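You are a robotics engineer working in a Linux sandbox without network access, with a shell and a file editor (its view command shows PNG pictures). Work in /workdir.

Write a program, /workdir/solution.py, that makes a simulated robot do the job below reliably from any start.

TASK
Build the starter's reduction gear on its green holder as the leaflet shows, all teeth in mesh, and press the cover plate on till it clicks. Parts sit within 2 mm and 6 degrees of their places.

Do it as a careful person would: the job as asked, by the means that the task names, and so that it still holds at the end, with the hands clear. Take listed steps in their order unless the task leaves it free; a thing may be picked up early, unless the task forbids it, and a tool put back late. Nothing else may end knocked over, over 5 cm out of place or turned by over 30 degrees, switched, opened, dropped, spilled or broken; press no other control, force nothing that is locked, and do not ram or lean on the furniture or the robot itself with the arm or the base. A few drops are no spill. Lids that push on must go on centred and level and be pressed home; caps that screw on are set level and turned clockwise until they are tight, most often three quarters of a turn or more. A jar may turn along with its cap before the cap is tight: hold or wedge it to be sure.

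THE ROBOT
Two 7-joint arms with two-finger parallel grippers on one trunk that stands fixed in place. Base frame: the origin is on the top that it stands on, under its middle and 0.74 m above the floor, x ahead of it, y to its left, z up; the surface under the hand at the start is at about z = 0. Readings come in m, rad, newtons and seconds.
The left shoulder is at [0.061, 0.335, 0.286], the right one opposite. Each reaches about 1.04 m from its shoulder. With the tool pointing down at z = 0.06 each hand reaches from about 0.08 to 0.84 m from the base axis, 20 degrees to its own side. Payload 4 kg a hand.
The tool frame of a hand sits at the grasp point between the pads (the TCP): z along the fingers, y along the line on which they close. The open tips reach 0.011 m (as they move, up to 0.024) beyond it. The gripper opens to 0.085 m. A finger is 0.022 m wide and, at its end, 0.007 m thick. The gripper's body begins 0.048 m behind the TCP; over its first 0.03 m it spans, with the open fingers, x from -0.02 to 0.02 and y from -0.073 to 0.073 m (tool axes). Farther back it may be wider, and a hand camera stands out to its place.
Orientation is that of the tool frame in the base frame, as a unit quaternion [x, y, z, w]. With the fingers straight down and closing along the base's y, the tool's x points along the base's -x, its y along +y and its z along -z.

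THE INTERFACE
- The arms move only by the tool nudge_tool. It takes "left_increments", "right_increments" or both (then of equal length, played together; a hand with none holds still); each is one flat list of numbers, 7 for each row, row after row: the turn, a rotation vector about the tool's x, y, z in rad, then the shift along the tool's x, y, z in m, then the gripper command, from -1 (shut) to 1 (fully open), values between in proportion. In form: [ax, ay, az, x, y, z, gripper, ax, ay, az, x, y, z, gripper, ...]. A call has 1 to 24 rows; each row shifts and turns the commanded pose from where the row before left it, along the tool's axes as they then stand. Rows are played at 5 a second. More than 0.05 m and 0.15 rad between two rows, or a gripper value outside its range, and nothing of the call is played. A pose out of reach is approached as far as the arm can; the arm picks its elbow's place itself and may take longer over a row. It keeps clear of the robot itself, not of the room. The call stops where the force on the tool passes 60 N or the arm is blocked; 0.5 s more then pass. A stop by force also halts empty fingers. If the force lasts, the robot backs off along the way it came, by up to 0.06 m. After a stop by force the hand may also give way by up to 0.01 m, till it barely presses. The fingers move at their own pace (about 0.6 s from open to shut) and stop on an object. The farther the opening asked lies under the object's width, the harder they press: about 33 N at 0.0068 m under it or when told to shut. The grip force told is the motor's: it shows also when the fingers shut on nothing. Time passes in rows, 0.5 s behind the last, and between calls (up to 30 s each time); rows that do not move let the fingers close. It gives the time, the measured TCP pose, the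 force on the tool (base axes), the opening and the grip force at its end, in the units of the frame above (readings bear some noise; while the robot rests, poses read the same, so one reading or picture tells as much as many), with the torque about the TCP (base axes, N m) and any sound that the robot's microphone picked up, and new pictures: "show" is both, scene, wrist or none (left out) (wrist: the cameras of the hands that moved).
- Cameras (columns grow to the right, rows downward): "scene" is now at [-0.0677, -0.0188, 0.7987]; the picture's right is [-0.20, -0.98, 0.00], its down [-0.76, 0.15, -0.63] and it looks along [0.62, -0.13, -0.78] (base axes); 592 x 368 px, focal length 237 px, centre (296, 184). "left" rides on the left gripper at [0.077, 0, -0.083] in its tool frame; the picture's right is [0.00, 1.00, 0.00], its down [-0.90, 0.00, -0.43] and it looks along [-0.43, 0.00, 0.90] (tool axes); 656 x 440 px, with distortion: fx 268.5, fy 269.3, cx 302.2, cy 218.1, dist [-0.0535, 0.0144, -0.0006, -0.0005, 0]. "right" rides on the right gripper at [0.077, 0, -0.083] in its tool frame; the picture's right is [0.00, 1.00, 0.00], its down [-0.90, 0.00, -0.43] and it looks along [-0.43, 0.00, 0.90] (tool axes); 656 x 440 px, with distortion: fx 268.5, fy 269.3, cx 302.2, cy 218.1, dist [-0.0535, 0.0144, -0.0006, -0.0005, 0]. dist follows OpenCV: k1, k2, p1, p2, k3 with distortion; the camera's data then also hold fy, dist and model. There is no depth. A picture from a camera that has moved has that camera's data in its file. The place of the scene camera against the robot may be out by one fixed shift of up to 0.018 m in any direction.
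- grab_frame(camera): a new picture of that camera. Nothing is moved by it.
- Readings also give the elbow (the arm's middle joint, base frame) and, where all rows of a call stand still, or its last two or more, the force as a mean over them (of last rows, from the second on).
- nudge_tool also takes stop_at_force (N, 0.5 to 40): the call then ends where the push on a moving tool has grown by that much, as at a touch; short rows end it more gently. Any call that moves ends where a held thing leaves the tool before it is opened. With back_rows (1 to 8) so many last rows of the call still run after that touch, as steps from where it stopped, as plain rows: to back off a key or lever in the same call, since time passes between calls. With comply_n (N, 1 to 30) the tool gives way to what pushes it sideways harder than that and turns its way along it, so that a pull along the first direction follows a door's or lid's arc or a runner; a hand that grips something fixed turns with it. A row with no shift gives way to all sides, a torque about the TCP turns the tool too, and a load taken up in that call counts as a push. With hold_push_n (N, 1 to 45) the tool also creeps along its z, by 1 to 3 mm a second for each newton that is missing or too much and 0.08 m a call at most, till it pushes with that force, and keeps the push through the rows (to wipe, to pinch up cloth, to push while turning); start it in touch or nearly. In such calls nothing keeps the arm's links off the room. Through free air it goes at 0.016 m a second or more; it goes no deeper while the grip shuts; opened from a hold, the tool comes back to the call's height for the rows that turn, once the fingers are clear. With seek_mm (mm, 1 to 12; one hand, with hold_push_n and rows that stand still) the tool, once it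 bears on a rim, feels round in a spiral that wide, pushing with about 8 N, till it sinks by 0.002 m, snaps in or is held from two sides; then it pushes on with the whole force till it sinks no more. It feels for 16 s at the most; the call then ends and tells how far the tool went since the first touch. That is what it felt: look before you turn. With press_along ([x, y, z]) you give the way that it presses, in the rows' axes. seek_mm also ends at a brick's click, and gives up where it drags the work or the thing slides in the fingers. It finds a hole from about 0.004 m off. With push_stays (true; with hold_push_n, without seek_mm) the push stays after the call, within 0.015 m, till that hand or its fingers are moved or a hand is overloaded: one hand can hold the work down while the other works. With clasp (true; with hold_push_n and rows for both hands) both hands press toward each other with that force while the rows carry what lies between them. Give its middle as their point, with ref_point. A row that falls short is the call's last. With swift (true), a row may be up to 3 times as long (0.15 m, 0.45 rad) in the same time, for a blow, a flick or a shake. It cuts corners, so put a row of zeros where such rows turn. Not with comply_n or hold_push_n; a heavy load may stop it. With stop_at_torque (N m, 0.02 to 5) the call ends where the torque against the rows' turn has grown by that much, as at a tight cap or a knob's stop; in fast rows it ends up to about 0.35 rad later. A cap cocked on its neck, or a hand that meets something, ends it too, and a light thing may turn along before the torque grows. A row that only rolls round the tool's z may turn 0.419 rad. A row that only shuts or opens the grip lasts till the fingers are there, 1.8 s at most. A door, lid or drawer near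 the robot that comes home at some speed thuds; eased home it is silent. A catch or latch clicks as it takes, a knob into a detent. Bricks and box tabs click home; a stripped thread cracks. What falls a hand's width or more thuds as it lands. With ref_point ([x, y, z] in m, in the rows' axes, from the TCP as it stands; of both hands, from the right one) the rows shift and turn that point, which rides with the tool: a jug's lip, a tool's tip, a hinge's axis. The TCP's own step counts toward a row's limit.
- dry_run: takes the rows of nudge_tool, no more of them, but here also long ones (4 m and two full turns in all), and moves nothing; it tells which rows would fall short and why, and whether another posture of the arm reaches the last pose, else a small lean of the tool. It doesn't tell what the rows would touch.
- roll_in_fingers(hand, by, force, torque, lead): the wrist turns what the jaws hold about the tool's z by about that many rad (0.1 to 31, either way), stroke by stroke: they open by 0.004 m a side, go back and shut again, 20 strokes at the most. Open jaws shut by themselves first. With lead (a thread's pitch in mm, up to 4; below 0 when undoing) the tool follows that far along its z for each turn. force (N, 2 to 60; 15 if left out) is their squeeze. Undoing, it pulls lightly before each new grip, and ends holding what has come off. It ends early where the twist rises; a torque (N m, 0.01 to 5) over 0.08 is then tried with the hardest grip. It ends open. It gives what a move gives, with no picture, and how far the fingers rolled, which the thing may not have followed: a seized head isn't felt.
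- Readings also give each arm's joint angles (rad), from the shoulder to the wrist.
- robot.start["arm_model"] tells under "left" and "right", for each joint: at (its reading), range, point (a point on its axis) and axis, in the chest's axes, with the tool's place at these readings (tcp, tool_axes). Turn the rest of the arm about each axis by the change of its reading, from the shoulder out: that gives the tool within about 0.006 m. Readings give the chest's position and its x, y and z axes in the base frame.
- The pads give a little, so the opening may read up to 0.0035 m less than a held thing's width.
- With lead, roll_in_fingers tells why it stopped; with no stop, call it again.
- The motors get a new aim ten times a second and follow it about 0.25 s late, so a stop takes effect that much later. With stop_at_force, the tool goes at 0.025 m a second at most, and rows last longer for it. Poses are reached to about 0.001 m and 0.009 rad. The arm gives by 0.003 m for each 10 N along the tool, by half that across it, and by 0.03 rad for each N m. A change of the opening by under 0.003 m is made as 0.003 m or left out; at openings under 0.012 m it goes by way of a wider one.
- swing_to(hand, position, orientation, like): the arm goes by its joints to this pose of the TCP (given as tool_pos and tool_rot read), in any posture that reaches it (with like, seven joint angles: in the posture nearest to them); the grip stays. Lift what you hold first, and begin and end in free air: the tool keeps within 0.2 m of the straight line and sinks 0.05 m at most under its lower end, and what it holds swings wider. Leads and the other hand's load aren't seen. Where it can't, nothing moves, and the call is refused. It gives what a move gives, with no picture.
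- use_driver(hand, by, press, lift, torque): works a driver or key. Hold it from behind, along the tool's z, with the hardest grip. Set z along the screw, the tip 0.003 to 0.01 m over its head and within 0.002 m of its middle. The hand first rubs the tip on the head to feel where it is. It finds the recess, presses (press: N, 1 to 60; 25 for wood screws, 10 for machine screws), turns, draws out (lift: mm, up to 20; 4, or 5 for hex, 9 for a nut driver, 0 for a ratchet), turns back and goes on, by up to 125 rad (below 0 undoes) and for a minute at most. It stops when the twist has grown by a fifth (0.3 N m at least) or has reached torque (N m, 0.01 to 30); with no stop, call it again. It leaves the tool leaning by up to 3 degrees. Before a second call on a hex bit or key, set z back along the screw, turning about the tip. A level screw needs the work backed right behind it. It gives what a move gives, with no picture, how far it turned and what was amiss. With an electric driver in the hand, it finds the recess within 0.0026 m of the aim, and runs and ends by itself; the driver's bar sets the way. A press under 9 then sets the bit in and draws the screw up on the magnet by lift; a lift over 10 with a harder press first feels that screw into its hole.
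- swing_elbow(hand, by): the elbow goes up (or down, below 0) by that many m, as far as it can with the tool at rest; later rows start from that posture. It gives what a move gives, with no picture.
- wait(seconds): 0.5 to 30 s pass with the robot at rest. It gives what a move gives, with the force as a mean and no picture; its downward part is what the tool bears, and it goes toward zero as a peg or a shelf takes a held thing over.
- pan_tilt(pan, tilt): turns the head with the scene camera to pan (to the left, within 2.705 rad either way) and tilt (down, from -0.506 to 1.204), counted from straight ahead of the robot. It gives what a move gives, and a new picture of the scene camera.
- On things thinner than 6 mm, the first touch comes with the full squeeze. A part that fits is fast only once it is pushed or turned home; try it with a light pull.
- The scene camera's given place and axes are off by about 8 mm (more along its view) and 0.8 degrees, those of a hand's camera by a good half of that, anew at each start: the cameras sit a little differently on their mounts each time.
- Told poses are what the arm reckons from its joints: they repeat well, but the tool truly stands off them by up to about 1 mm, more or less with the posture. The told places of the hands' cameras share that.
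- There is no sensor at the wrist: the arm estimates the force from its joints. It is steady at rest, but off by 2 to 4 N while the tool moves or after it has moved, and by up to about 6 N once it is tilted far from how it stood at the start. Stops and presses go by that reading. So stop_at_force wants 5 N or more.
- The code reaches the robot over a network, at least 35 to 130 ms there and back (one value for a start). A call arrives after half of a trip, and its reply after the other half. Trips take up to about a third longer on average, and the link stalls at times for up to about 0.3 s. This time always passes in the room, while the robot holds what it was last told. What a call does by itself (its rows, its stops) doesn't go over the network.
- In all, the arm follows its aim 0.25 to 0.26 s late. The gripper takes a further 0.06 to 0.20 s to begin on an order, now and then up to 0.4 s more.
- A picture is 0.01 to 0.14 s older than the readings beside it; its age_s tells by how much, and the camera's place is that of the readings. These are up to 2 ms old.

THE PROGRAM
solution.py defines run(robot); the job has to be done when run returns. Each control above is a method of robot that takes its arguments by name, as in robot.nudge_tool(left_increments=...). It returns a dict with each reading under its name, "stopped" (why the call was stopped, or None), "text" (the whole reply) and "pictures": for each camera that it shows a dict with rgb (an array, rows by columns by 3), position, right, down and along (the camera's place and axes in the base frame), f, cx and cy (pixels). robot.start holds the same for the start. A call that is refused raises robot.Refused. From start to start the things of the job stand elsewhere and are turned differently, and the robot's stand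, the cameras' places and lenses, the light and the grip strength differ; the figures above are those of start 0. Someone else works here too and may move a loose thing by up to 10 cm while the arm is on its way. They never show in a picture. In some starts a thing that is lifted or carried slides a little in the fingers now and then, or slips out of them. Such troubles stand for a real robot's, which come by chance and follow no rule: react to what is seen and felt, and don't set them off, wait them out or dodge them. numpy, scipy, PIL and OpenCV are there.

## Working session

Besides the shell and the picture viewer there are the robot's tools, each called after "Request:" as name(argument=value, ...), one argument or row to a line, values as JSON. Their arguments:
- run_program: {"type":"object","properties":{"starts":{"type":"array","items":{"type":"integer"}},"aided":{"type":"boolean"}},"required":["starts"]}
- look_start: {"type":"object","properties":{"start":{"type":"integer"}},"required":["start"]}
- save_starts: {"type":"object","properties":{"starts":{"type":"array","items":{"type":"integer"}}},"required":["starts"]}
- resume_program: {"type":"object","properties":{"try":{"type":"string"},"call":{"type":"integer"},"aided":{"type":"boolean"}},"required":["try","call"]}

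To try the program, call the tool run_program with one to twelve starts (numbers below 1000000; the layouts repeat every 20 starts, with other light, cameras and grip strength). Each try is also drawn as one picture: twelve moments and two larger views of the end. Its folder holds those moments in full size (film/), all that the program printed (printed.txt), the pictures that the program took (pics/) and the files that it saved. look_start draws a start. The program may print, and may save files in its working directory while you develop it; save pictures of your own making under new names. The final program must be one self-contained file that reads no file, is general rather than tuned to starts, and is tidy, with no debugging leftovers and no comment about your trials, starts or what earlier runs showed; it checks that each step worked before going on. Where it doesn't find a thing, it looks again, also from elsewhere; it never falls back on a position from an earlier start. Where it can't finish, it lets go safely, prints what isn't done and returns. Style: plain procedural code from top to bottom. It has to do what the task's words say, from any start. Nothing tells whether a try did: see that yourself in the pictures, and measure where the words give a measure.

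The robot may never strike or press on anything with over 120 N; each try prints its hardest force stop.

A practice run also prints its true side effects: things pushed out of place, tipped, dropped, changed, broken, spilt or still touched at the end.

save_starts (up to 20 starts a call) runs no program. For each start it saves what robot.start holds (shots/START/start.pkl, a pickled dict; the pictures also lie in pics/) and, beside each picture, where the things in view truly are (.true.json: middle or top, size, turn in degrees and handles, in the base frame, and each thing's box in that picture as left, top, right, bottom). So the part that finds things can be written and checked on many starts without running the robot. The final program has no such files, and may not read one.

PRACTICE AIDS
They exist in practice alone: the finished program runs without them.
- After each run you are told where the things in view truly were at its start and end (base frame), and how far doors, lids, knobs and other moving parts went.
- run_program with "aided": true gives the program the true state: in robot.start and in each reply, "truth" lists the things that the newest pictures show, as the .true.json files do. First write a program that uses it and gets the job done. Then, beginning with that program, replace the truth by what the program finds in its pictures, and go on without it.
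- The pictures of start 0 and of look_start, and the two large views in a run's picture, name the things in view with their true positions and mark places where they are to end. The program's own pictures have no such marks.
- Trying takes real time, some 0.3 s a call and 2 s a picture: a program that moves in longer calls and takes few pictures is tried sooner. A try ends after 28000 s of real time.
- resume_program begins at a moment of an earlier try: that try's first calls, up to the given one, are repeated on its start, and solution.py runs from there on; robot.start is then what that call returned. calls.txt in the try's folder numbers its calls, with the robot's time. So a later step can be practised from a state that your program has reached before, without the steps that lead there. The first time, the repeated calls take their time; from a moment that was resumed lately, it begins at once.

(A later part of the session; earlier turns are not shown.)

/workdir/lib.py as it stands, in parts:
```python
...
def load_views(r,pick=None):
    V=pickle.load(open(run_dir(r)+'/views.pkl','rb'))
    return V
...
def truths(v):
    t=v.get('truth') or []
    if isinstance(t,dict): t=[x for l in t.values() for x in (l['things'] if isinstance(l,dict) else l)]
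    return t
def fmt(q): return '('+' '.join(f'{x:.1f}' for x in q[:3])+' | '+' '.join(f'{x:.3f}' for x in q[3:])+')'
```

```bash
cd /workdir && cat src/60_pick.py src/50_survey.py
```

```text
# ---------------------------------------------------------------- picking a part up

# How the fingers can come at a grip: their lean, their shift to the side and how much wider than the part they open.
APPROACHES = [(0, 0, 12)] + [(side * lean, -side * 4, 12) for lean in (0.3, 0.6, 0.8) for side in (1, -1)]
CRAMPED = [(lean, shift, 5) for lean, shift, _ in APPROACHES] + [(0, 7, 5), (0, -7, 5)]


def lean_of(matrix):
    return math.acos(np.clip(matrix[2, 2], -1, 1))


def is_askew(shape):
    return 'outline' not in shape


def is_small(kind):
    return extent(kind) < 25


def rests(shape, relation):
    """The forms in which a part can be set down, if it is held so; the most useful first.

    Each comes with its rank and with its place in the hand's axes. A part that was taken up askew is
    only turned as far upright as the hand can lean, and finds its rest by itself.
    """
    kind, own = shape['kind'], relation @ frame(shape['origin'])
    if is_askew(shape):
        centre, slant, bearing = moved(middle(kind), own), lean_of(own), math.atan2(own[1, 2], own[0, 2])
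        return [(max(0, slant - lean) * extent(kind) / 15, None, frame([*centre, bearing, min(slant, lean)]))
                for lean in (1.05, 0.9, 0.7, 0.4, 0)]
    forms = [(rank, rest, own @ frame([0, 0, 0, turn]) @ np.linalg.inv(frame(rest['origin'])))
             for rank, rest in enumerate(rest for rest in FORMS if rest['kind'] == kind)
             for turn in (0, STANDING[kind]['period'])]
    return [option for option in forms if lean_of(option[2]) < 0.9]


def approaches(shape):
    """Pairs of a grip and a way to come at it. For a part that lies askew, a great many are drawn by lot."""
    small = is_small(shape['kind'])
    if not is_askew(shape):
        return list(itertools.product(shape['grips'], APPROACHES + CRAMPED * small))
    random = np.random.default_rng(len(state['misses']))
    low, high = ((1.8, -0.95, -9.5, 2.5), (6, 0.95, 9.5, 10)) if small else ((4, -1.1, -7, 6), (11, 1.1, 7, 14))
    return [((*grip[:5], bite, grip[5]), approach) for grip, (bite, *approach)
            in zip(random.choice(shape['grips'], 6000), random.uniform(low, high, (6000, 4)))]


def detour_of(hand, shape, relation):
    """How far from the gear a part is that is held so, and how awkward it is to put in.

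    The detour is 0 if the part can go straight into the gear, 1 if it has first to be stood on the table,
    and more if it has first to be laid down in another way.
    """
    kind, own = shape['kind'], relation @ frame(shape['origin'])
    if is_askew(shape):
        return 1, 0
    if lean_of(own) < PARTS[kind]['lean']:
        awkward = min(strain(hand, q) for q in entries(hand, kind, own))
        if awkward < 10:
            return 0, awkward
    return 1 + rests(shape, relation)[0][0], 0


def grasp_options(thing):
    """The ways to close on the thing without touching anything else, the best first."""
    shape, points, options = thing['form'], obstacles(thing), []
    for (x, y, z, yaw, width, bite, roll), (lean, shift, spare) in approaches(shape):
        depth, opened = min(bite, (z - 1.6 - 7.5 * math.sin(abs(lean))) / math.cos(lean)), min(width + spare, OPEN)
        grip = frame([x, y, z, yaw, 0, roll])
        hold = grip @ frame([0, 0, 0, 0, lean]) @ frame([shift, 0, tip_reach(width) - depth])
        q, back = place_of(frame(thing['place']) @ hold), pose(*(frame(thing['place']) @ grip)[:3, 2])
        hands = [hand for hand in HANDS if strain(hand, wound(hand, q)) < 10]
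        gap = room([q, q + 5 * back, q + 40 * back], opened, points, enough=0.3) if hands else 0
        if gap < (0.3 if is_askew(shape) else 1.2) or is_askew(shape) and fouls(q, back, width, opened, thing, points):
            continue
        slant = lean_of(np.linalg.inv(frame(shape['origin'])) @ hold)
        tilted = abs(lean) + 3 * abs(roll) + (2 if is_small(shape['kind']) else 5) * slant
        cramped = max(0, 10 - gap) / 4 + 1 / gap + (12 - spare) / 3
        unsure = width / 8 - min(depth, 11 - abs(shift)) / 1.5
        for hand in hands:
            goal, (detour, awkward) = wound(hand, q), detour_of(hand, shape, np.linalg.inv(hold))
            bother = 0.7 * (hand != state['at work']) + 0.1 * abs(goal[3] - state['aim'][hand][3])
            options.append({'hand': hand, 'pose': goal, 'hover': goal + (max(depth, 2) + 14) * back,
                            'width': width, 'open': opened, 'detour': detour,
                            'cost': strain(hand, goal) + awkward + tilted + cramped + unsure + bother})
    return sorted(options, key=lambda plan: (plan['detour'], plan['cost']))


def fouls(q, back, width, opened, thing, others):
    """Whether the hand meets the thing as it comes in from the back, or anything but the grip as it closes."""
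    return min(room([q + way * back for way in (0, 10, 25)], opened, surface(thing)),
               room([q], width + 2, np.vstack([surface(thing), others]))) < 0.1


def over(plan):
    return at_height(plan['hover'], max(plan['hover'][2] + 5, 120))


def choose_grasp(thing):
    """The best of the ways to take the thing that an arm reaches, or None."""
    options = grasp_options(thing)
    for detour, hand in dict.fromkeys((plan['detour'], plan['hand']) for plan in options):
        plans = [plan for plan in options if plan['detour'] == detour and plan['hand'] == hand]
        for plan in plans[:16] if hand in state['mount'] and take_turn(hand) else ():
            state['width'][hand] = plan['open']
            if way_to(hand, over(plan), then=[plan['pose']], but=thing):
                return plan
    return None


def revisit(thing, view):
    """Strikes the thing off the list, and lists it anew if the close picture shows it there or near by."""
    strike(thing)
    if view is None:
        return None
    kind, near = thing['form']['kind'], thing['place'][:2]
    seen = max(pin_down(thing['form'], view, np.r_[near, ground(thing['form'], near) or 0]),
               judged(thing['form'], view, thing['place']), key=lambda seen: seen['sure'])
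    if seen['sure'] < 0.7:
        found = [seen] + search(kind, [view], near, 130)
        seen = max(found, key=lambda seen: seen['sure'] - 0.2 * (distance(seen['place'], near) > 20))
    if seen['sure'] < 0.55 or promise(seen) < 0.2:
        return None
    if seen['form'] is STANDING['planet']:
        seen['place'][3] = tooth_angle(view, seen['place'])
    elif seen['form'] is LYING_DAMPER:
        seen = judged(LYING_DAMPER, view, pose(*seen['place'][:3], slot_angle(view, seen['place'])))
    elif seen['form'] is STANDING['damper'] or seen['form'] is BLANK_DAMPER:
        seen['form'] = STANDING['damper'] if shows_slot(view, seen['place']) else BLANK_DAMPER
    strike(*(other for other in state['loose'] if listed(other, [seen])))
    state['loose'].append(seen)
    return seen


def holds(hand):
    return state['held'] is not None and abs(opening(hand) - state['held']['width']) < 2


def withdraw(hand, width, z=SKY):
    """Opens the fingers this far and draws them straight up."""
    set_fingers(hand, width)
    state['held'] = None
    move(hand, [at_height(state['aim'][hand], max(z, state['aim'][hand][2] + 20))], step=25)


def aloft(q):
    """The pose, at the height at which the held part passes over the gear."""
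    return at_height(q, max(SKY, (125 if built('sun') else 110) + q[2] - moved(load_points(), frame(q))[:, 2].min()))


def still_there(plan, thing, above):
    """Checks the thing's place in a picture from close above it. Gives the pose in which to close on it, or None."""
    shape, q, close = thing['form'], plan['pose'], picture(plan['hand'])
    relation = np.linalg.inv(frame(thing['place'])) @ frame(q)
    place, sure = refine(shape, [close], thing['place'])
    if sure < 0.4 or np.abs(place_of(frame(place) @ relation) - q)[:2].max() > 3:
        return None
    thing['place'], _ = refine(shape, [above, close], thing['place'])
    target = place_of(frame(thing['place']) @ relation)
    return np.r_[target[:3], nearest(target[3], q[3]), target[4:]]


def grasp(plan, thing, above=None):
    """Comes down over the thing, closes on it and lifts it. Tells whether it got hold of it."""
    hand, q = plan['hand'], None
    state['width'][hand] = plan['open']
    if (go(hand, over(plan), then=[plan['pose']], but=thing)
            and move(hand, [plan['hover']], step=15, show='wrist', stop_at_force=12)):
        q = still_there(plan, thing, above) if above else plan['pose']
    if q is not None:
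        move(hand, [q + plan['hover'] - plan['pose'], q], step=5, stop_at_force=9)
    if q is not None and measured(hand)[2] < q[2] + 2.5:
        set_fingers(hand, max(0.0, plan['width'] - 8))
        miss = place_of(np.linalg.inv(frame(measured(hand))) @ frame(q))
        place = place_of(frame(miss * pose(1, 0, 1, 0, 1, 0)) @ np.linalg.inv(frame(q)) @ frame(thing['place']))
        if abs(opening(hand) - plan['width']) < (2 if above else 3.5):
            state['held'] = {'form': thing['form'], 'width': opening(hand), 'place': place}
            strike(thing)
            if move(hand, [raised(q, 8)], step=4):
                move(hand, [aloft(q)], step=25)
            return True
    withdraw(hand, plan['open'])
    return False


def fetch(thing):
    """Takes a close look at the thing and lifts it. Gives the way in which it was taken, or None."""
    kind, plan, tried = thing['form']['kind'], choose_grasp(thing), False
    for _ in range(4):
        hand = state['at work']
        state['width'][hand] = OPEN
        yaw = (plan['pose'] if plan else state['aim'][hand])[3]
        above = look_down(hand, thing['place'], yaw, back=0 if is_small(kind) else 15)
        expected, thing = thing['place'], revisit(thing, above)
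        if thing is None:
            state['misses'].append((kind, expected))
            return look_about(kind, expected)
        plan, shift = choose_grasp(thing), distance(thing['place'], expected)
        if plan is None and shift < 25:
            break
        if plan and plan['hand'] == hand and shift < 25:
            if grasp(plan, thing, None if tried and shift < 2 else above):
                return plan
            tried = True
    strike(thing)
    return investigate(kind, thing['place'])


def handy(shape, place, detour):
    """Whether a part that rests there could be taken with ease, and with no longer a detour than this."""
    return any(plan['detour'] <= detour and strain(plan['hand'], plan['pose']) < 1.5
               for plan in grasp_options({'form': shape, 'place': place}))


def put_down(hand):
    """Sets the held part on a free patch of the table, standing if the hand can lean so far.

    Gives the spot where the part was last held, or None if it is listed in its new place.
    """
    held, points, floor, options = state['held'], obstacles(), floor_of(hand), []
    move(hand, [aloft(state['aim'][hand])], step=25)
    spots = [by_holder(x, y) for x in range(-190, 101, 35) for y in range(-280, 281, 35)]
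    gaps = [distance(points[points[:, 2] < SKY], xy) for xy in spots]
    size = extent(held['form']['kind'])
    for rank, shape, relation in rests(held['form'], frame(held['place'])):
        q = place_of(np.linalg.inv(relation))
        foot = moved(load_points(), frame(q))[:, 2].min()
        fall = max(0, foot + 2.5 - hand_points(q, held['width'] + 12)[:, 2].min())
        for (xy, gap), yaw in itertools.product(zip(spots, gaps), np.arange(0, TURN, TURN / 8)):
            goal = wound(hand, place_of(frame([*xy, floor - foot + fall, yaw]) @ frame(q)))
            cost = strain(hand, goal) + strain(hand, wound(hand, pose(*xy, 30))) + max(0, size + 80 - gap) / 30
            cost += 5 * rank + max(0, fall - 8) / (4 if shape else 1) + 0.2 * abs(goal[3] - state['aim'][hand][3])
            options += [(cost, rank, goal, shape, pose(*xy, floor, yaw))] if gap > size + 25 else []
    for _, rank, q, shape, place in sorted(options, key=lambda option: option[0])[:120]:
        fits = holds(hand) and room([q], held['width'] + 12, points) > 3 and (not shape or handy(shape, place, rank))
        if fits and go(hand, raised(q, 30), aloft(q)[2], then=[q]):
            break
    else:
        q, shape = raised(state['aim'][hand], floor - moved(load_points(), frame(state['aim'][hand]))[:, 2].min()), None
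    if holds(hand) and move(hand, [raised(q, 6)], step=10, stop_at_force=9):
        move(hand, [raised(q, -1)], step=2, stop_at_force=6)
    known, spot = shape and holds(hand), moved(load_points(), frame(state['aim'][hand])).mean(axis=0)
    state['loose'] += [{'form': shape, 'place': place, 'sure': 1.0}] if known else []
    set_fingers(hand, min(held['width'] + 12, OPEN))
    state['held'] = None
    move(hand, [state['aim'][hand] + pose(*(frame(state['aim'][hand])[:3, 2] * (10 + 1.5 * size)))], step=12)
    withdraw(hand, state['width'][hand])
    return None if known else spot


def set_right(thing):
    """Takes up a part that lies askew and sets it on the table. Tells whether there was a way to try."""
    plan = choose_grasp(thing)
    if plan and grasp(plan, thing):
        look_about(thing['form']['kind'], put_down(plan['hand']))
    state['misses'].append((None, thing['place']))
    return plan is not None


def coax(thing, toward):
    """Sets the shut fingers on a part that they can't get round, and drags it a little toward a spot."""
    hand, points, others, options = state['at work'], surface(thing), obstacles(), []
    top = np.average(points, axis=0, weights=np.exp(points[:, 2]))
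    way = pose(*(toward[:2] - thing['place'][:2]), 0)
    way *= min(1, 18 / np.linalg.norm(way))
    for turn, lean, x, y in itertools.product(np.arange(-2, 2, 0.2), np.linspace(-0.9, 0.9, 7), (-7, 0, 7), (-4, 0, 4)):
        tip = frame([*top, middle_yaw(hand, top) + turn, lean])
        q = wound(hand, place_of(tip @ frame([x if abs(lean) < 0.1 else -11 * np.sign(lean), y, tip_reach(0)])))
        hover = q + pose(*tip[:3, 2]) * 40
        gap = room([*np.linspace(hover, q, 4), *np.linspace(q, q + way, 4) - pose(0, 0, 2)], 0, others, enough=0.1)
        merit = min(gap, 3) - 5 * (gap < 0.1) - strain(hand, q) - abs(lean) - abs(x) / 20 - abs(y) / 10
        options.append((merit, hover, q))
    _, hover, q = max(options, key=lambda option: option[0])
    state['width'][hand] = 0.0
    if not go(hand, at_height(hover, max(hover[2], SKY)), then=[hover, q]):
        return
    if move(hand, [hover], step=15, stop_at_force=12) and move(hand, [raised(q, 4)], step=5, stop_at_force=9):
        move(hand, [raised(q, -2)], step=1, stop_at_force=6)
        bear_down(hand, 7, way, stop_at_force=14)
    move(hand, [raised(state['aim'][hand], 4), state['aim'][hand] + hover - q], step=12)
    withdraw(hand, 0.0)


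def open_ground(thing):
    """The spot close by the thing that is farthest from all else."""
    points = obstacles(thing)
    return max(arc(25, 0, 24, thing['place'][:2]), key=lambda spot: distance(points[points[:, 2] < SKY], spot))


def investigate(kind, spot):
    """Looks closely at a spot on the table where such a part may lie askew, and sets it right."""
    hand = min(state['mount'], key=lambda hand: strain(hand, wound(hand, pose(*spot[:2], 60))))
    views = look_round(hand, spot, SKY + 15) if take_turn(hand) else []
    views, floor = [marked(unexplained(view), kind) for view in views], floor_of(hand) + 63 * on_block(spot)
    thing = locate(kind, views, spot, extent(kind) + 10, (floor, floor + 4)) if len(views) > 1 else None
    if not thing or thing['sure'] * np.median([fills(thing, view) * stands_out(thing, view) for view in views]) < 0.18:
        state['misses'].append((kind, spot))
        return
    strike(*(other for other in state['loose']
             if listed(other, [thing]) and (other['sure'] < 0.7 or other['form']['kind'] == kind)))
    if not set_right(thing):
        coax(thing, open_ground(thing))
        look_about(kind, spot)


# ---------------------------------------------------------------- looking about

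def by_holder(x, y):
    return moved(np.array([x, y, 0]), frame(state['holder']))[:2]


def holder_for(hand):
    """The holder's place as this hand reckons it."""
    return state['holder seen by'].get(hand, state['holder'])


def floor_of(hand):
    return holder_for(hand)[2]


def camera_over(xy, z, yaw):
    """The pose at this height that brings the hand's camera right over the point."""
    return pose(*(xy[:2] + polar(77, yaw)), z, yaw)


def look(hand, q, height=SKY):
    """The picture that the hand's camera takes at the pose, or None if it doesn't get there."""
    return picture(hand) if go(hand, q, height, show='wrist') else None


def look_down(hand, xy, yaw, z=SKY, back=0):
    """A picture of the spot from as nearly above it as the hand can; best at this yaw, and this far back."""
    for more, up in ((0, 0), (50, 0), (-30, 70), (100, 40), (160, 90)):
        for turn in (0, 0.5, -0.5, 1.1, -1.1, 1.8, -1.8, 2.6, -2.6):
            q = wound(hand, camera_over(xy[:2] - polar(back + more, yaw + turn), z + up, yaw + turn))
            view = strain(hand, q) < 2.2 and room([q], OPEN, np.vstack(ROBOT)) > 40 and look(hand, q, z)
            if view:
                return view
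    return None


def look_round(hand, spot, z):
    """Pictures of the spot from three sides."""
    state['width'][hand] = OPEN
    yaw = state['aim'][hand][3]
    aside = yaw + math.copysign(1.6, middle_yaw(hand, spot) - yaw)
    views = [look_down(hand, spot, yaw, z, 28), look_down(hand, spot, yaw, z, 75), look_down(hand, spot, aside, z, 55)]
    return [view for view in views if view]


def find_holder():
    """Looks for the holder in the pictures at hand, then with the head turned this way and that."""
    views = [picture(camera) for camera in state['reply']['pictures']]
    for pan in (0.0, 0.6, -0.6, None):
        place, sure = max((spot_holder(view, (320, 0), 400) for view in views), key=lambda found: found[1])
        if sure > 0.5:
            state['holder'] = np.r_[place[:2], 0, nearest(place[3], 0)]
            state['leaflet'] = np.r_[by_holder(150, 0), state['holder'][2:]]
            return True
        if pan is not None:
            state['reply'] = state['robot'].pan_tilt(pan=pan, tilt=1.0)
            views = [picture('scene')]
    return False


def survey(hand, wide):
    """Pictures all round the holder and of the hand's side of the table. The first also show the camera's mount."""
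    side, views = SIDE[hand], []
    if not take_turn(hand):
        return []
    state['width'][hand] = OPEN
    for turn, z, back in ((-2.3, 265, 30), (-1.5, 140, 0), (-0.8, 265, -30), (0.0, 140, 60), (0.8, 265, 30),
                          (1.6, 140, 0), (2.3, 265, -30)):
        yaw = middle_yaw(hand, state['holder']) + side * turn
        views.append(look(hand, camera_over(state['holder'][:2] - polar(back, yaw), z, yaw)))
    if hand not in state['mount'] and calibrate(hand, [view for view in views if view]):
        state['holder'] = state['holder seen by'][hand]
    for q in (pose(190, side * 90, 265, side * 2.6), pose(340, side * 330, 265, side * 2.7),
              camera_over(by_holder(40, side * 280), 265, state['holder'][3] + side * TURN / 4)):
        views.append(look(hand, wound(hand, q), 265))
    for x, y in ((30, 480), (30, 680), (-200, 680)) if wide else ():
        views.append(look_down(hand, by_holder(x, side * y), state['aim'][hand][3], 300))
    return [mounted(view, state['mount'][hand]) for view in views if view and hand in state['mount']]


def take_stock(wide=False):
    """Looks over the table and lists the loose things on it."""
    views = [view for hand in sorted(HANDS, key=lambda hand: hand != state['at work']) for view in survey(hand, wide)]
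    if not views:
        return
    find_leaflet(views)
    find_block(views)
    state['loose'], centre, half = [], by_holder(-80, 0), 800 if wide else 500
    for kind in sorted(dict.fromkeys(missing()), key=lambda kind: PARTS[kind]['count'] + (kind == 'damper')):
        note(search(kind, views, centre, half), missing().count(kind) + 1)
    if not len(state['clutter']):
        note_clutter(views, centre, half)
    suspect(strangers(missing()[0], views, centre, half))


def note_clutter(views, centre, half):
    """Notes the spots where something lies that is none of the gear's parts, as far as they are known."""
    (plain, seen), points = tint_shares(views, [PLAIN, ANY], centre, half, 5, 4)
    clutter = points[seen - plain > 0.5][:, :2]
    for kind, part in PARTS.items():
        for thing in listed_as(kind)[:part['count']]:
            clutter = clutter[np.linalg.norm(clutter - thing['place'][:2], axis=1) > extent(kind) + 15]
    state['clutter'] = clutter


def look_about(kind, spot):
    """Lists the things of this kind that two high pictures show round the spot."""
    hand = state['at work']
    state['width'][hand] = OPEN
    state['may lie'].add(kind)
    views = [look_down(hand, spot, middle_yaw(hand, spot) + turn, 240, 40) for turn in (-TURN / 4, TURN / 4)]
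    views = [view for view in views if view]
    if views:
        note(search(kind, views, spot, 260), missing().count(kind) + 1)
        suspect(strangers(kind, views, spot, 260))


def suspect(things):
    """Adds to the things that are worth a closer look."""
    for thing in state['suspects']:
        if all(distance(thing['place'], new['place']) > 20 for new in things):
            things.append(thing)
    state['suspects'] = sorted((thing for thing in things if promise(thing) > 0.3), key=promise, reverse=True)[:3]


def note(things, most):
    """Adds the most promising of the things to the list. Of two that take up one spot, the surer stays."""
    for thing in sorted(things, key=promise, reverse=True)[:most]:
        rivals = [other for other in state['loose'] if listed(thing, [other]) or listed(other, [thing])]
        if promise(thing) > 0.3 and all(other['sure'] < thing['sure'] for other in rivals):
            strike(*rivals)
            state['loose'].append(thing)


def strike(*things):
    state['loose'] = [other for other in state['loose'] if not any(other is thing for thing in things)]


def promise(thing):
    """How likely the thing is one of the gear's parts, which lie about its holder, and is to be had."""
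    away, cluttered = distance(state['holder'], thing['place']), distance(state['clutter'], thing['place']) < 5
    misses = sum(distance(spot, thing['place']) < 15 for kind, spot in state['misses'] if kind == thing['form']['kind'])
    far = np.clip((away - 420) / 80, 0, 1)
    return thing['sure'] - away / 2500 - 0.2 * far - (0.15 + 0.5 * far) * cluttered - 0.15 * misses


def listed_as(kind):
    """The listed things of this kind that are worth going for, the most promising first."""
    things = [thing for thing in state['loose'] if thing['form']['kind'] == kind and promise(thing) > 0.3]
    return sorted(things, key=promise, reverse=True)


def built(kind):
    return state['built'].count(kind)


def missing():
    return [kind for kind, part in PARTS.items() for _ in range(part['count'] - built(kind))]
```

View /workdir/runs/041_start58/film.png

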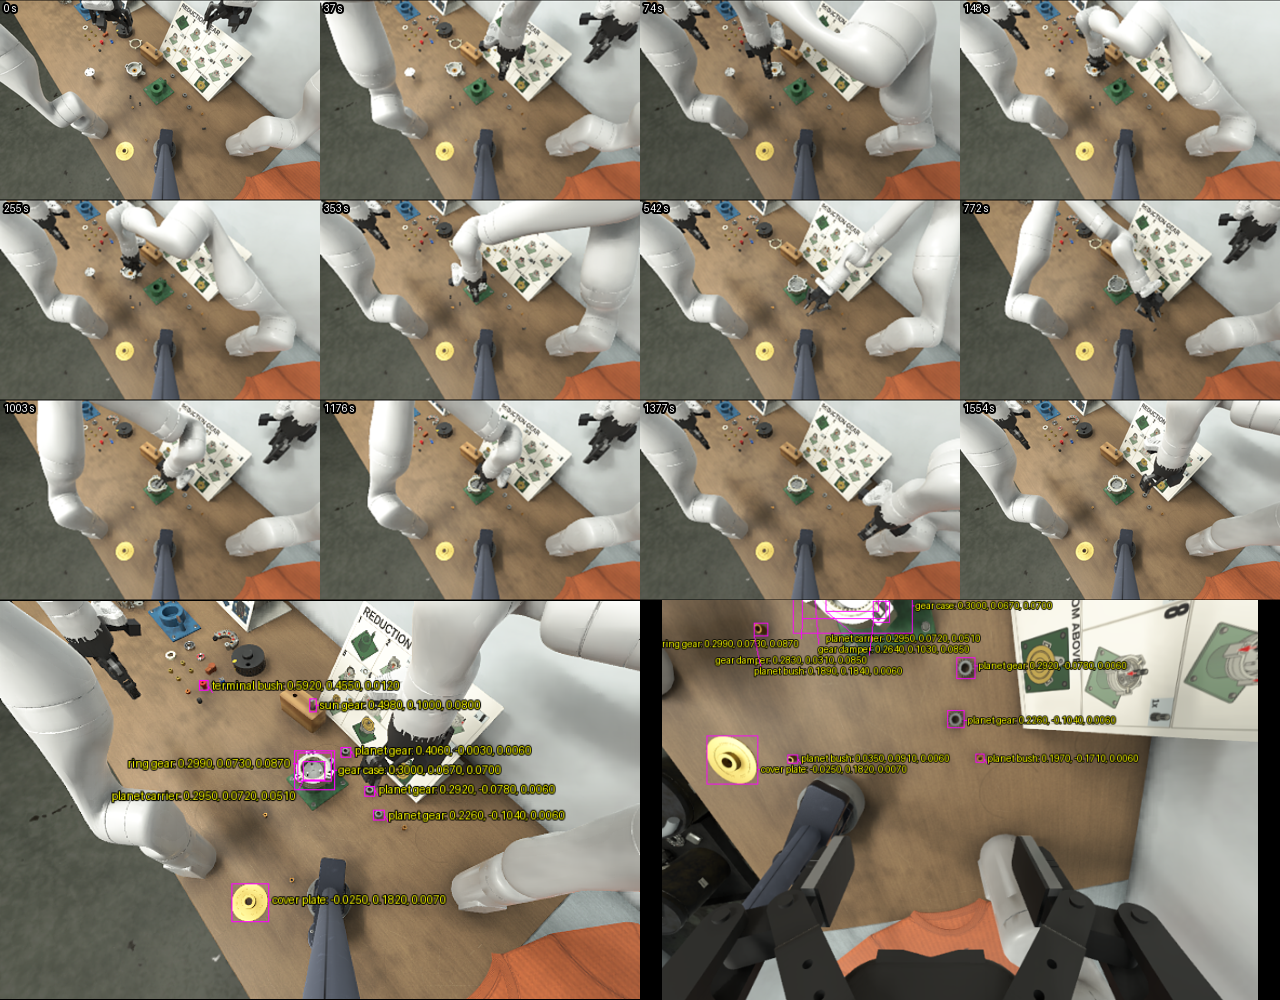

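```bash
cd /workdir && cat t35.py && cat lib.py && python t35.py 041_start52:476 041_start52:479
```

```text
from lib import *
ims=[]
def add(r,n,lab=''):
    v=[v for v in load_views(r) if v['n']==n][0]
    im=cv2.imdecode(v['png'],1); cv2.putText(im,f"{r} {v['n']} {v['who'][1]} {fmt(v['tool'])}",(2,14),0,0.45,(255,255,0),1); ims.append(im)
for a in sys.argv[1:]:
    r,n=a.split(':'); 
    ns=[v['n'] for v in load_views(r)]; n=min(ns,key=lambda k:abs(k-int(n)))
    add(r,n)
save(ims,2)
import glob,json,pickle,sys,time
for _f in sorted(glob.glob('/workdir/src/[0-9]*.py')): exec(compile(open(_f).read(),_f,'exec'))
from PIL import Image
np.set_printoptions(suppress=True,precision=2,linewidth=170)
def save(ims,cols=3,name='/workdir/pics/s.png'):
    h=max(i.shape[0] for i in ims); w=max(i.shape[1] for i in ims); S=np.zeros((h*((len(ims)+cols-1)//cols),w*cols,3),np.uint8)
    for i,im in enumerate(ims):
        if im.ndim==2: im=np.repeat(im[...,None],3,2)
        S[(i//cols)*h:(i//cols)*h+im.shape[0],(i%cols)*w:(i%cols)*w+im.shape[1]]=np.clip(im,0,255)
    Image.fromarray(S).save(name)
def overlay(v,E,n=300,col=(255,0,0),margin=8,text=''):
    uv=project(v,E[:,:3]); c=(uv.max(0)+uv.min(0))/2
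    half=(uv.max(0)-uv.min(0)).max()/2+margin; z=n/(2*half)
    im=cv2.warpAffine(v['rgb'],np.array([[z,0,(half-c[0])*z],[0,z,(half-c[1])*z]]),(n,n),flags=cv2.INTER_CUBIC)
    im=(255*(im/255.)**0.75).astype(np.uint8)
    if col:
        for q in (uv+half-c)*z: cv2.circle(im,(int(q[0]*16),int(q[1]*16)),14,col,-1,cv2.LINE_AA,4)
    cv2.putText(im,text,(2,12),0,0.4,(255,255,0),1)
    return im
def start_views(s):
    state.update(reply=pickle.load(open(f'/workdir/shots/{s}/start.pkl','rb')),mount={})
    return [picture(c) for c in ('scene','left','right')]

def load_survey(s,run=None):
    f=sorted(glob.glob(f'/workdir/runs/{run or "*"}_start{s}/survey.pkl'))[-1]
    d=pickle.load(open(f,'rb')); state.update(d)
    for v in d['views']: v['tones']=cv2.GaussianBlur(16*np.sqrt(v['rgb'].astype(np.float32)+8),(0,0),0.6)
    d['views'][:]=[tinted(v) for v in d['views']]
    state['holder']=np.mean(list(d['holder seen by'].values()),axis=0)
    th={}
    for v in d['views']:
        t=v.get('truth') or []
        if isinstance(t,dict): t=[x for l in t.values() for x in (l['things'] if isinstance(l,dict) else l)]
        for x in t: th[(x['name'],tuple(np.round(np.array(x['centre'])[:2]*100)))]=x
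    return d['views'],list(th.values())
def mosaic(V,c=(280,0),half=480,z=0,cell=1.5):
    ims,ws=[],[]
    for v in V:
        im,w,P=overhead(v,c,half,z,cell); ims.append(im); ws.append(w)
    ims=np.array(ims); ws=np.array(ws)**6
    m=(ims*ws[...,None]).sum(0)/(ws.sum(0)[...,None]+1e-12)
    return np.clip(m**2/256-8,0,255)[::-1,::-1].astype(np.uint8).copy()
def run_dir(r): return (glob.glob(f'/workdir/runs/{r}') or sorted(glob.glob(f'/workdir/runs/{r}*')))[-1]
def load_views(r,pick=None):
    V=pickle.load(open(run_dir(r)+'/views.pkl','rb'))
    return V
def full(v):
    v=dict(v); v['rgb']=cv2.imdecode(v['png'],1)
    v['tones']=cv2.GaussianBlur(16*np.sqrt(v['rgb'].astype(np.float32)+8),(0,0),0.6)
    state['held']=v['held'] and {"form":FORMS[v["held"][0]] if isinstance(v["held"][0],int) else v["held"][0],'place':v['held'][1]}
    return tinted(masked(v))
def load_state(r,n=None):
    state['may lie']=set(PARTS); state['clutter']=np.zeros((0,2))
    f=sorted(glob.glob(run_dir(r)+'/state*.pkl'))
    f=f[0] if n is None else [x for x in f if int(x[-8:-4])<=n][-1]
    d=pickle.load(open(f,'rb')); un=lambda t:dict(t,form=FORMS[t["form"]] if isinstance(t["form"],int) else t["form"])
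    state.update(d); state.update(suspects=[],loose=[un(t) for t in d["loose"]],built=[t if isinstance(t,str) else FORMS[t["form"]]["kind"] for t in d["built"]],held=d["held"] and un(d["held"]))
def truths(v):
    t=v.get('truth') or []
    if isinstance(t,dict): t=[x for l in t.values() for x in (l['things'] if isinstance(l,dict) else l)]
    return t
def fmt(q): return '('+' '.join(f'{x:.1f}' for x in q[:3])+' | '+' '.join(f'{x:.3f}' for x in q[3:])+')'
```

```bash
cd /workdir && cat src/45_search.py src/35_room.py
```

```text
# ---------------------------------------------------------------- finding things in pictures

def hidden(view, points):
    """Which of the points lie low down behind the block or the gear, as the view sees them."""
    def sight_line_at(z):
        return points + (view['eye'] - points) * (z - points[..., 2:]) / (view['eye'][2] - points[..., 2:])

    behind = np.linalg.norm(sight_line_at(75)[..., :2] - state['holder'][:2], axis=-1) < 45
    if 'block' in state:
        on_top = moved(sight_line_at(63), np.linalg.inv(frame(state['block'])))
        behind |= (np.abs(on_top[..., :2]) < (68, 33)).all(axis=-1)
    return behind & (points[..., 2] < 50)


def tint_shares(views, tints, centre, half, z, cell):
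    """For each cell of the level round the centre: how much the views agree that it has each of the tints."""
    total = weights = 0
    for view in views:
        masks = np.dstack([cv2.inRange(view['tints'], *tint) for tint in tints]).astype(np.float32) / 255
        image, weight, points = overhead(dict(view, masks=masks), centre, half, z, cell, 'masks')
        weight = (weight * np.float32([1, 0.2])[hidden(view, points).astype(int)]) ** 2
        total, weights = total + np.moveaxis(np.atleast_3d(image), 2, 0) * weight, weights + weight
    return total / np.maximum(weights, 0.002), points


def along(share, outline, cell):
    return cv2.filter2D(share, -1, stencil(outline, cell)[..., 2], borderType=cv2.BORDER_CONSTANT)


def find_leaflet(views):
    """Notes the middle of the leaflet's foot: a long line with white behind it and none before it."""
    (share,), points = tint_shares(views, [GREY], by_holder(190, 0), 340, 0, 2.5)
    near = np.linalg.norm(points[..., :2] - by_holder(190, 0), axis=-1) < 120
    best = 0.5
    for yaw in state['holder'][3] + np.arange(-0.2, 0.2, 0.02):
        behind, before = (along(share, turned(edge((x, -210, 0), (x, 210, 0), 200), yaw), 2.5) for x in (4, -4))
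        score = (behind - before) * near
        if score.max() > best:
            best, state['leaflet'] = score.max(), np.r_[points[peak(score)], yaw]


def find_block(views):
    """Notes the place of the wooden block that holds the sun gear."""
    yaws, centre = np.arange(0, TURN / 2, 0.04), by_holder(-80, 0)
    score, best, points = match(views, [turned(BLOCK, yaw) for yaw in yaws], centre, 500, 2)
    (wood,), _ = tint_shares(views, [WOOD], centre, 500, 63, 2)
    score = score * (along(wood, arc(22, 0, 60), 2) > 0.5)
    if score.max() > 0.42:
        state['block'] = np.r_[points[peak(score)][:2], 0, yaws[best[peak(score)]]]


def seen_from(name, xy):
    """The spot in the axes of the holder, the block or the leaflet."""
    return moved(np.r_[xy[:2], 0], np.linalg.inv(frame(state[name])))[:2]


def on_block(xy):
    return 'block' in state and (np.abs(seen_from('block', xy)) < (65, 30)).all()


def could_lie(xy):
    """Whether a loose thing could be at this spot: not on the holder's tower or bolts, nor on or behind the leaflet."""
    (x, y), (behind, beside) = seen_from('holder', xy), seen_from('leaflet', xy)
    on_tower, on_bolt = math.hypot(x, y) < 34, math.hypot(abs(x - 12.5) - 50.5, abs(y) - 48) < 10
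    return not (on_tower or on_bolt or behind > (0 if abs(beside) < 230 else 150))


def ground(shape, xy):
    """The height of what the form would rest on at this spot, or None if it could not be there."""
    x, y = seen_from('holder', xy)
    if not could_lie(xy):
        return None
    if shape is STANDING['sun']:
        return None if 'block' in state and np.linalg.norm(seen_from('block', xy)) > 160 else 0
    if on_block(xy) and shape['around'] < 30:
        return 63
    return 6 if -50 < x < 75 and abs(y) < 60 else 0


def patches(shape, views, centre, half):
    """Spots where the form's tint lies on bare ground as it would on the part, each with how much so."""
    cell, spots = 1.5 if half < 200 else 2.0, []
    face, around = np.vstack([arc(radius, 0, 90) for radius in shape['face']]), arc(shape['around'], 0, 90)
    levels = [(0, centre, half)]
    if 'block' in state and shape['kind'] in state['may lie']:
        levels.append((63, state['block'], 100))
    for rise, *area in levels:
        (share, *bare), points = tint_shares(views, [shape['tint'], WOOD, GREEN], *area, shape['level'] + rise, cell)
        score = along(share, face, cell) - along(share, around, cell)
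        score *= np.minimum(2 * along(sum(bare), around, cell), 1)
        for spot in best_cells(score, round(min(shape['around'], 30) / cell), 0.3, 80):
            height = ground(shape, points[spot][:2])
            if height is not None and abs(height - rise) < 10:
                spots.append((score[spot], np.r_[points[spot][:2], height]))
    return sorted(spots, key=lambda spot: -spot[0])[:10]


def stands_out(thing, view):
    """How much of a narrow band round the thing's silhouette shows bare ground."""
    body = silhouette(view, [surface(thing)])
    band = (cv2.dilate(body, np.ones((9, 9))) > cv2.dilate(body, np.ones((3, 3)))) & (view['clear'] > 0)
    bare = cv2.inRange(view['tints'], *WOOD) | cv2.inRange(view['tints'], *GREEN)
    return np.count_nonzero(bare[band]) / max(1, band.sum())


def fills(thing, view):
    """How much of the thing's body is seen to be unlike the bare table."""
    unlike_table = (cv2.inRange(view['tints'], *PLAIN) == 0) * view['clear'].astype(np.float32)
    return sample(unlike_table, project(view, surface(thing))).mean()


def sharpest(views, point, size):
    """The view that best shows a thing of this size at the point, or None."""
    def dimness(view):
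        _, weight, about = overhead(view, point, size, point[2], size / 2)
        covered = (weight == 0) | hidden(view, about)
        return view['eye'][2] + 2 * np.linalg.norm(view['eye'][:2] - point[:2]) + 600 * covered.mean()

    showing = [view for view in views if overhead(view, point, 12, point[2], 12)[1].min() > 0]
    return min(showing, default=None, key=dimness)


def flattened(outline, view, near, level):
    """The outline, if it stood near that spot, as the view throws it on the level."""
    scale = (view['eye'][2] - level) / (view['eye'][2] - outline[:, 2:3])
    under = view['eye'][:2] - near[:2]
    return np.c_[under + (outline[:, :2] - under) * scale, np.full(len(outline), level), outline[:, 3:]]


def refine(shape, views, place):
    """The form's place, fitted to the views, and how well it fits. It counts as upright unless it clearly leans."""
    def scene(place):
        return [(view, placed(shape['outline'], place)) for view in views]

    if shape['tilt']:
        place, sure = fit(scene, place, [3, 3, 1, 0.1, shape['tilt'], shape['tilt']])
        if np.hypot(*place[4:]) > 0.08:
            return place, sure
        top = moved(np.array([0, 0, shape['level']]), frame(place))
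        place = pose(*top[:2], floor_of(views[0]['camera']), place[3])
    return fit(scene, place, [3, 3, 0.2 + 8 * shape['tilt'], 0.1 * bool(shape['period']), 0, 0])


def judged(shape, view, place):
    """The thing of this form that fits best from that place on, with how sure that is."""
    place, sure = refine(shape, [view], place)
    thing = {'form': shape, 'place': place, 'sure': sure}
    if shape['around'] < 30:
        thing['sure'] *= stands_out(thing, view)
    elif shape is LYING_CARRIER:
        thing['sure'] *= 1.2  # its round edges are faint
    return thing


def pin_down(shape, view, near):
    """The thing of this form that fits best close to a spot, with how sure that is."""
    floor, size = floor_of(view['camera']) + near[2], np.abs(shape['outline'][:, :2]).max()
    cell, slack = min(max(size / 40, 0.5), 1.3), 4 + size / 2
    yaws = np.arange(0, shape['period'] or 0.01, min(0.12, 2 * cell / size))
    outlines = [flattened(placed(shape['outline'], [0, 0, floor, yaw]), view, near, shape['level'] + floor)
                for yaw in yaws]
    score, best, points = match([view], outlines, near, 1.2 * size + slack, cell)
    score = score * (np.linalg.norm(points[..., :2] - near[:2], axis=-1) < slack)
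    found = [judged(shape, view, pose(*points[spot][:2], floor, yaws[best[spot]]))
             for spot in best_cells(score, 1, 0.7 * score.max() - 0.01, 3)]
    return max(found, key=lambda thing: thing['sure'])


def search(kind, views, centre, half):
    """The things of this kind that the views show round the centre, the surest first."""
    found, wanted = [], PARTS[kind]['count'] - built(kind)
    others = [thing for thing in state['loose'] if thing['form']['kind'] != kind and thing['sure'] > 0.7]
    for shape in FORMS:
        sought = shape is STANDING[kind] or shape['kind'] == kind and kind in state['may lie']
        for share, near in patches(shape, views, centre, half) if sought else ():
            view = sharpest(views, near + [0, 0, shape['level']], extent(kind))
            if view and sum(thing['sure'] > 0.78 for thing in found) < wanted:
                thing = pin_down(shape, view, near)
                thing['sure'] *= min(1, share / 0.75) ** 0.5 * (1 if shape is STANDING[kind] else 0.9)
                found += [] if listed(thing, others) else [thing]
    found.sort(key=lambda thing: -thing['sure'])
    return [thing for k, thing in enumerate(found) if thing['sure'] > 0.45 and not listed(thing, found[:k])]


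def listed(thing, things):
    """Whether one of the things takes up this one's spot."""
    bodies = (np.vstack([surface(other), other['place'][:3]]) for other in things)
    return any(distance(points, thing['place']) < 8 for points in bodies)


def tint_along(view, place, a, b):
    return sample(view['tints'], project(view, placed(edge(a, b, 5), place)[:, :3])).mean(axis=0)


def shows_slot(view, place):
    """Whether an upright damper, seen from above, is darker in its middle than at its two ends."""
    light = [tint_along(view, place, (-2, y, 14), (2, y, 14))[2] for y in (-6, -1.5, 0, 1.5, 6)]
    return min(light[0], light[4]) - min(light[1:4]) > 0.11


def slot_angle(view, place):
    """The direction in which a lying damper's slot opens: there the table's warm tint shows through."""
    ahead, behind = (tint_along(view, place, (x, -1.5, 8), (x, 1.5, 8))[0] for x in (5, -5))
    return place[3] + (0 if ahead > behind else TURN / 2)


def tooth_angle(view, place):
    """The direction of one of a planet's 18 teeth."""
    circles = np.stack([placed(arc(radius, 11.5, 180), np.r_[place[:3], 0])[:, :3] for radius in (10.4, 10.9, 11.4)])
    shade = sample(view['tones'], project(view, circles), cv2.INTER_CUBIC)[..., 2].mean(axis=0)
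    return np.angle(np.sum(shade * np.exp(18j * (np.arange(180) + 0.5) * TURN / 180))) / 18


# ---------------------------------------------------------------- keeping clear of things

def surface(thing):
    return moved(BODY[thing['form']['kind']], frame(thing['place']) @ frame(thing['form']['origin']))


def fixtures():
    return ROBOT + [moved(BODY[name], frame(state[name])) for name in ('holder', 'leaflet', 'block') if name in state]


def obstacles(but=None):
    things = [surface(thing) for thing in state['loose'] + built_things() if thing is not but]
    return np.vstack([*fixtures(), moved(BODY['wall'], frame(state['holder'])), *things])


def hand_points(q, width):
    corners = [corner for low, high in gripper_boxes(width) for corner in itertools.product(*zip(low, high))]
    return np.array(corners) @ axes_of(q).T + q[:3]


def room(poses, width, points, load=None, enough=0):
    """The least gap between the points and the hand, with the points of its load, at any of the poses."""
    boxes = gripper_boxes(width)
    if load is not None:
        load = load @ FINGERS_DOWN
        boxes = np.concatenate([boxes, [[load.min(axis=0), load.max(axis=0)]]])
    least = 100.0
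    for q in poses:
        near = points[np.linalg.norm(points[:, :2] - q[:2], axis=1) < 150 + 330 * np.hypot(*q[4:])]
        near = (near - q[:3]) @ axes_of(q)
        gaps = np.maximum(np.maximum(boxes[:, :1] - near, near - boxes[:, 1:]), 0)
        over_table = hand_points(q, width)[:, 2].min() - state['holder'][2]
        least = min(least, np.linalg.norm(gaps, axis=2).min(initial=100), 10 * (over_table - 1))
        if least < enough:
            break
    return least


def load_points():
    """The held part's surface in the hand's axes, or None."""
    return state['held'] and surface(state['held'])


def wound(hand, q):
    return np.r_[q[:3], nearest(q[3], middle_yaw(hand, q)), q[4:]]


def strain(hand, q):
    """How awkward the pose is for the arm: 0 in the middle of its range, 10 or more beyond it."""
    wrist = q[:3] - 310 * axes_of(q)[:, 2]
    stretch = np.linalg.norm(wrist - np.r_[SHOULDER[hand], 286])
    twist = abs(q[3] - middle_yaw(hand, q))
    if not 225 < stretch < 740 or twist > 3.0:
        return 10.0
    return max(0, 300 - stretch) / 40 + max(0, stretch - 600) / 60 + 2 * max(0, twist - 1.9) + 0.05 * twist


def way_to(hand, goal, height=SKY, then=(), but=None):
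    """A free way to the goal at that height: straight, by the holder, or after a step toward the holder. Or None.

    The arm has to reach all of it, and from there the further poses.
    """
    if strain(hand, goal) >= 10:
        return None
    start, points = state['aim'][hand], obstacles(but)
    leave, arrive = (np.r_[state['holder'][:2], max(height, start[2], goal[2]), q[3:]] for q in (start, goal))
    for way in (route(hand, start, goal, height), route(hand, start, leave, SKY) + route(hand, arrive, goal, height),
                [start] + route(hand, start + pose(*(0.25 * (leave - start)[:2]), 0), goal, height)):
        free = room(stations(way[0], way[1:], 30, 0.3), state['width'][hand], points, load_points()) >= 1
        if free and reachable(hand, way + list(then)):
            return way
    return None


def go(hand, goal, height=SKY, then=(), but=None, show='none'):
    """Takes the hand to the goal if there is a way, and tells whether it came there.

    A hand that finds no way on from close by the robot first goes back as it came.
    """
    ease_arm(hand)
    way, trail = way_to(hand, goal, height, then, but), state['trail'][hand]
    while way is None and trail and state['aim'][hand][0] < 80:
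        move(hand, [at_height(q, max(q[2], state['aim'][hand][2])) for q in trail.pop()[::-1]])
        way = way_to(hand, goal, height, then, but)
    if way is None:
        return False
    trail.append(way)
    return move(hand, way, show=show)


def park(hand):
    """Swings the arm as far to its own side as there is room, and tells whether it is out of the way."""
    for turn in np.arange(1.3, -0.9, -0.3):
        for radius, z in ((390, 210), (330, 210), (280, 330)):
            xy = SHOULDER[hand] + polar(radius, state['holder'][3] + SIDE[hand] * turn)
            if go(hand, pose(*xy, z, middle_yaw(hand, xy) - SIDE[hand] * 1.2), z):
                return True
    return False


def take_turn(hand):
    """Tells whether this arm may work, after getting the other one out of its way."""
    if state['at work'] != hand and park(OTHER[hand]):
        state['at work'] = hand
    return state['at work'] == hand
```

View /workdir/pics/s.png

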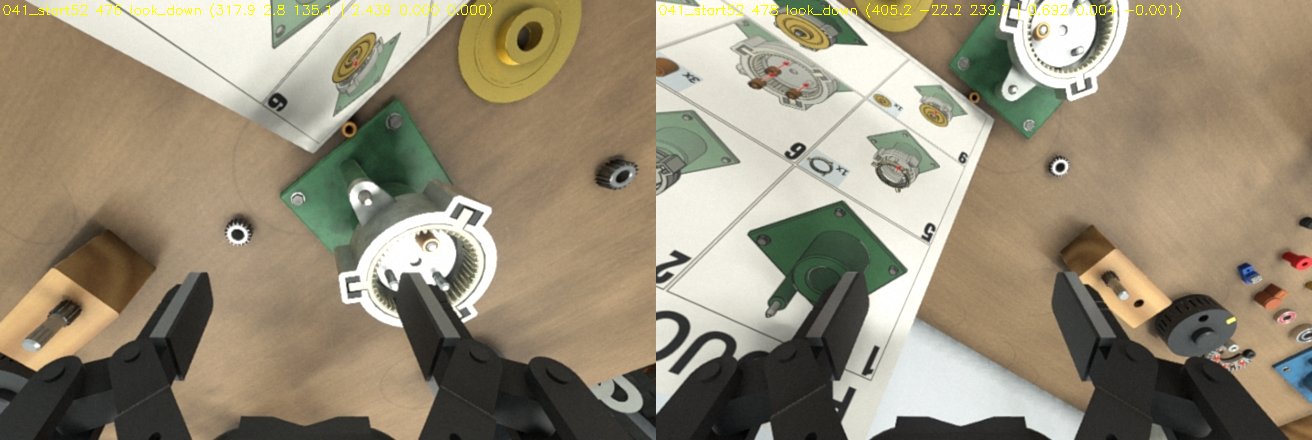

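```bash
cd /workdir && cat > t43.py <<'EOF'
from lib import *
r=sys.argv[1]; name=sys.argv[2]
last=None
for v in load_views(r):
    for t in truths(v):
        if name in t['name']:
            c=np.round(np.array(t['centre'])*1000); k=(tuple(c),round(t.get('turn',t.get('yaw',0)) or 0))
            if k!=last: print(v['n'],v['who'],fmt(v['tool']),t['name'],k,{a:b for a,b in t.items() if a not in('name','centre','box')} if last is None else '')
            last=k
EOF
python t43.py 041_start52 leaf | head -20; cat runs/041_start52/printed.txt | tail -20; grep -h "STOCK" runs/041_start52/log.txt | cut -c1-220
```

```text
0 ['find_holder', 'look_over', 'run', 'run'] (404.2 -363.8 280.3 | 0.000 -0.002 0.000) gear leaflet ((np.float64(530.0), np.float64(29.0), np.float64(133.0)), -89) {'size': [0.42, 0.193, 0.265], 'yaw': -89.0, 'tilt': 0, 'foot_top_z': [0.0, 0.265]}
335 ['still_there', 'grasp', 'g', 'fetch'] (54.9 -180.8 42.1 | 3.130 0.799 0.004) gear leaflet ((np.float64(453.0), np.float64(-227.0), np.float64(133.0)), -85) 
633 ['look', 'look_down', 'survey', 'take_stock'] (285.7 717.2 299.9 | 1.576 0.000 0.000) alternator leaflet ((np.float64(530.0), np.float64(775.0), np.float64(133.0)), -90) 
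664 ['look', 'survey', 'take_stock', 'g'] (317.8 -87.4 140.5 | -0.658 0.001 0.002) gear leaflet ((np.float64(453.0), np.float64(-227.0), np.float64(133.0)), -85) 
718 ['look', 'look_down', 'survey', 'take_stock'] (286.2 716.4 299.2 | 1.574 0.001 -0.004) alternator leaflet ((np.float64(530.0), np.float64(775.0), np.float64(133.0)), -90) 
Not done. Still to be built in: bush, planet, planet, planet, sun, cover.
[48 104s] STOCK False {'left': array([256.52, -39.87,  -0.96,   0.  ]), 'right': array([257.02, -40.08,  -0.63,   0.  ])} [383.02 231.86   0.     1.56] [434.52  30.08   0.     0.  ]
[324 598s] STOCK False {'left': array([256.52, -39.87,  -0.96,   0.  ]), 'right': array([257.02, -40.08,  -0.63,   0.  ])} [383.02 231.86   0.     1.56] [434.52  25.08   0.     0.  ]
[556 1016s] STOCK False {'left': array([256.52, -39.87,  -0.96,   0.  ]), 'right': array([257.02, -40.08,  -0.63,   0.  ])} [383.02 231.86   0.     1.56] [ 347.02 -104.92    0.      0.08]
[635 1187s] STOCK True {'left': array([256.52, -39.87,  -0.96,   0.  ]), 'right': array([257.02, -40.08,  -0.63,   0.  ])} [383.02 231.86   0.     1.56] [ 347.02 -104.92    0.      0.08]
[720 1390s] STOCK True {'left': array([256.52, -39.87,  -0.96,   0.  ]), 'right': array([257.02, -40.08,  -0.63,   0.  ])} [383.02 231.86   0.     1.56] [ 347.02 -104.92    0.      0.08]
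```

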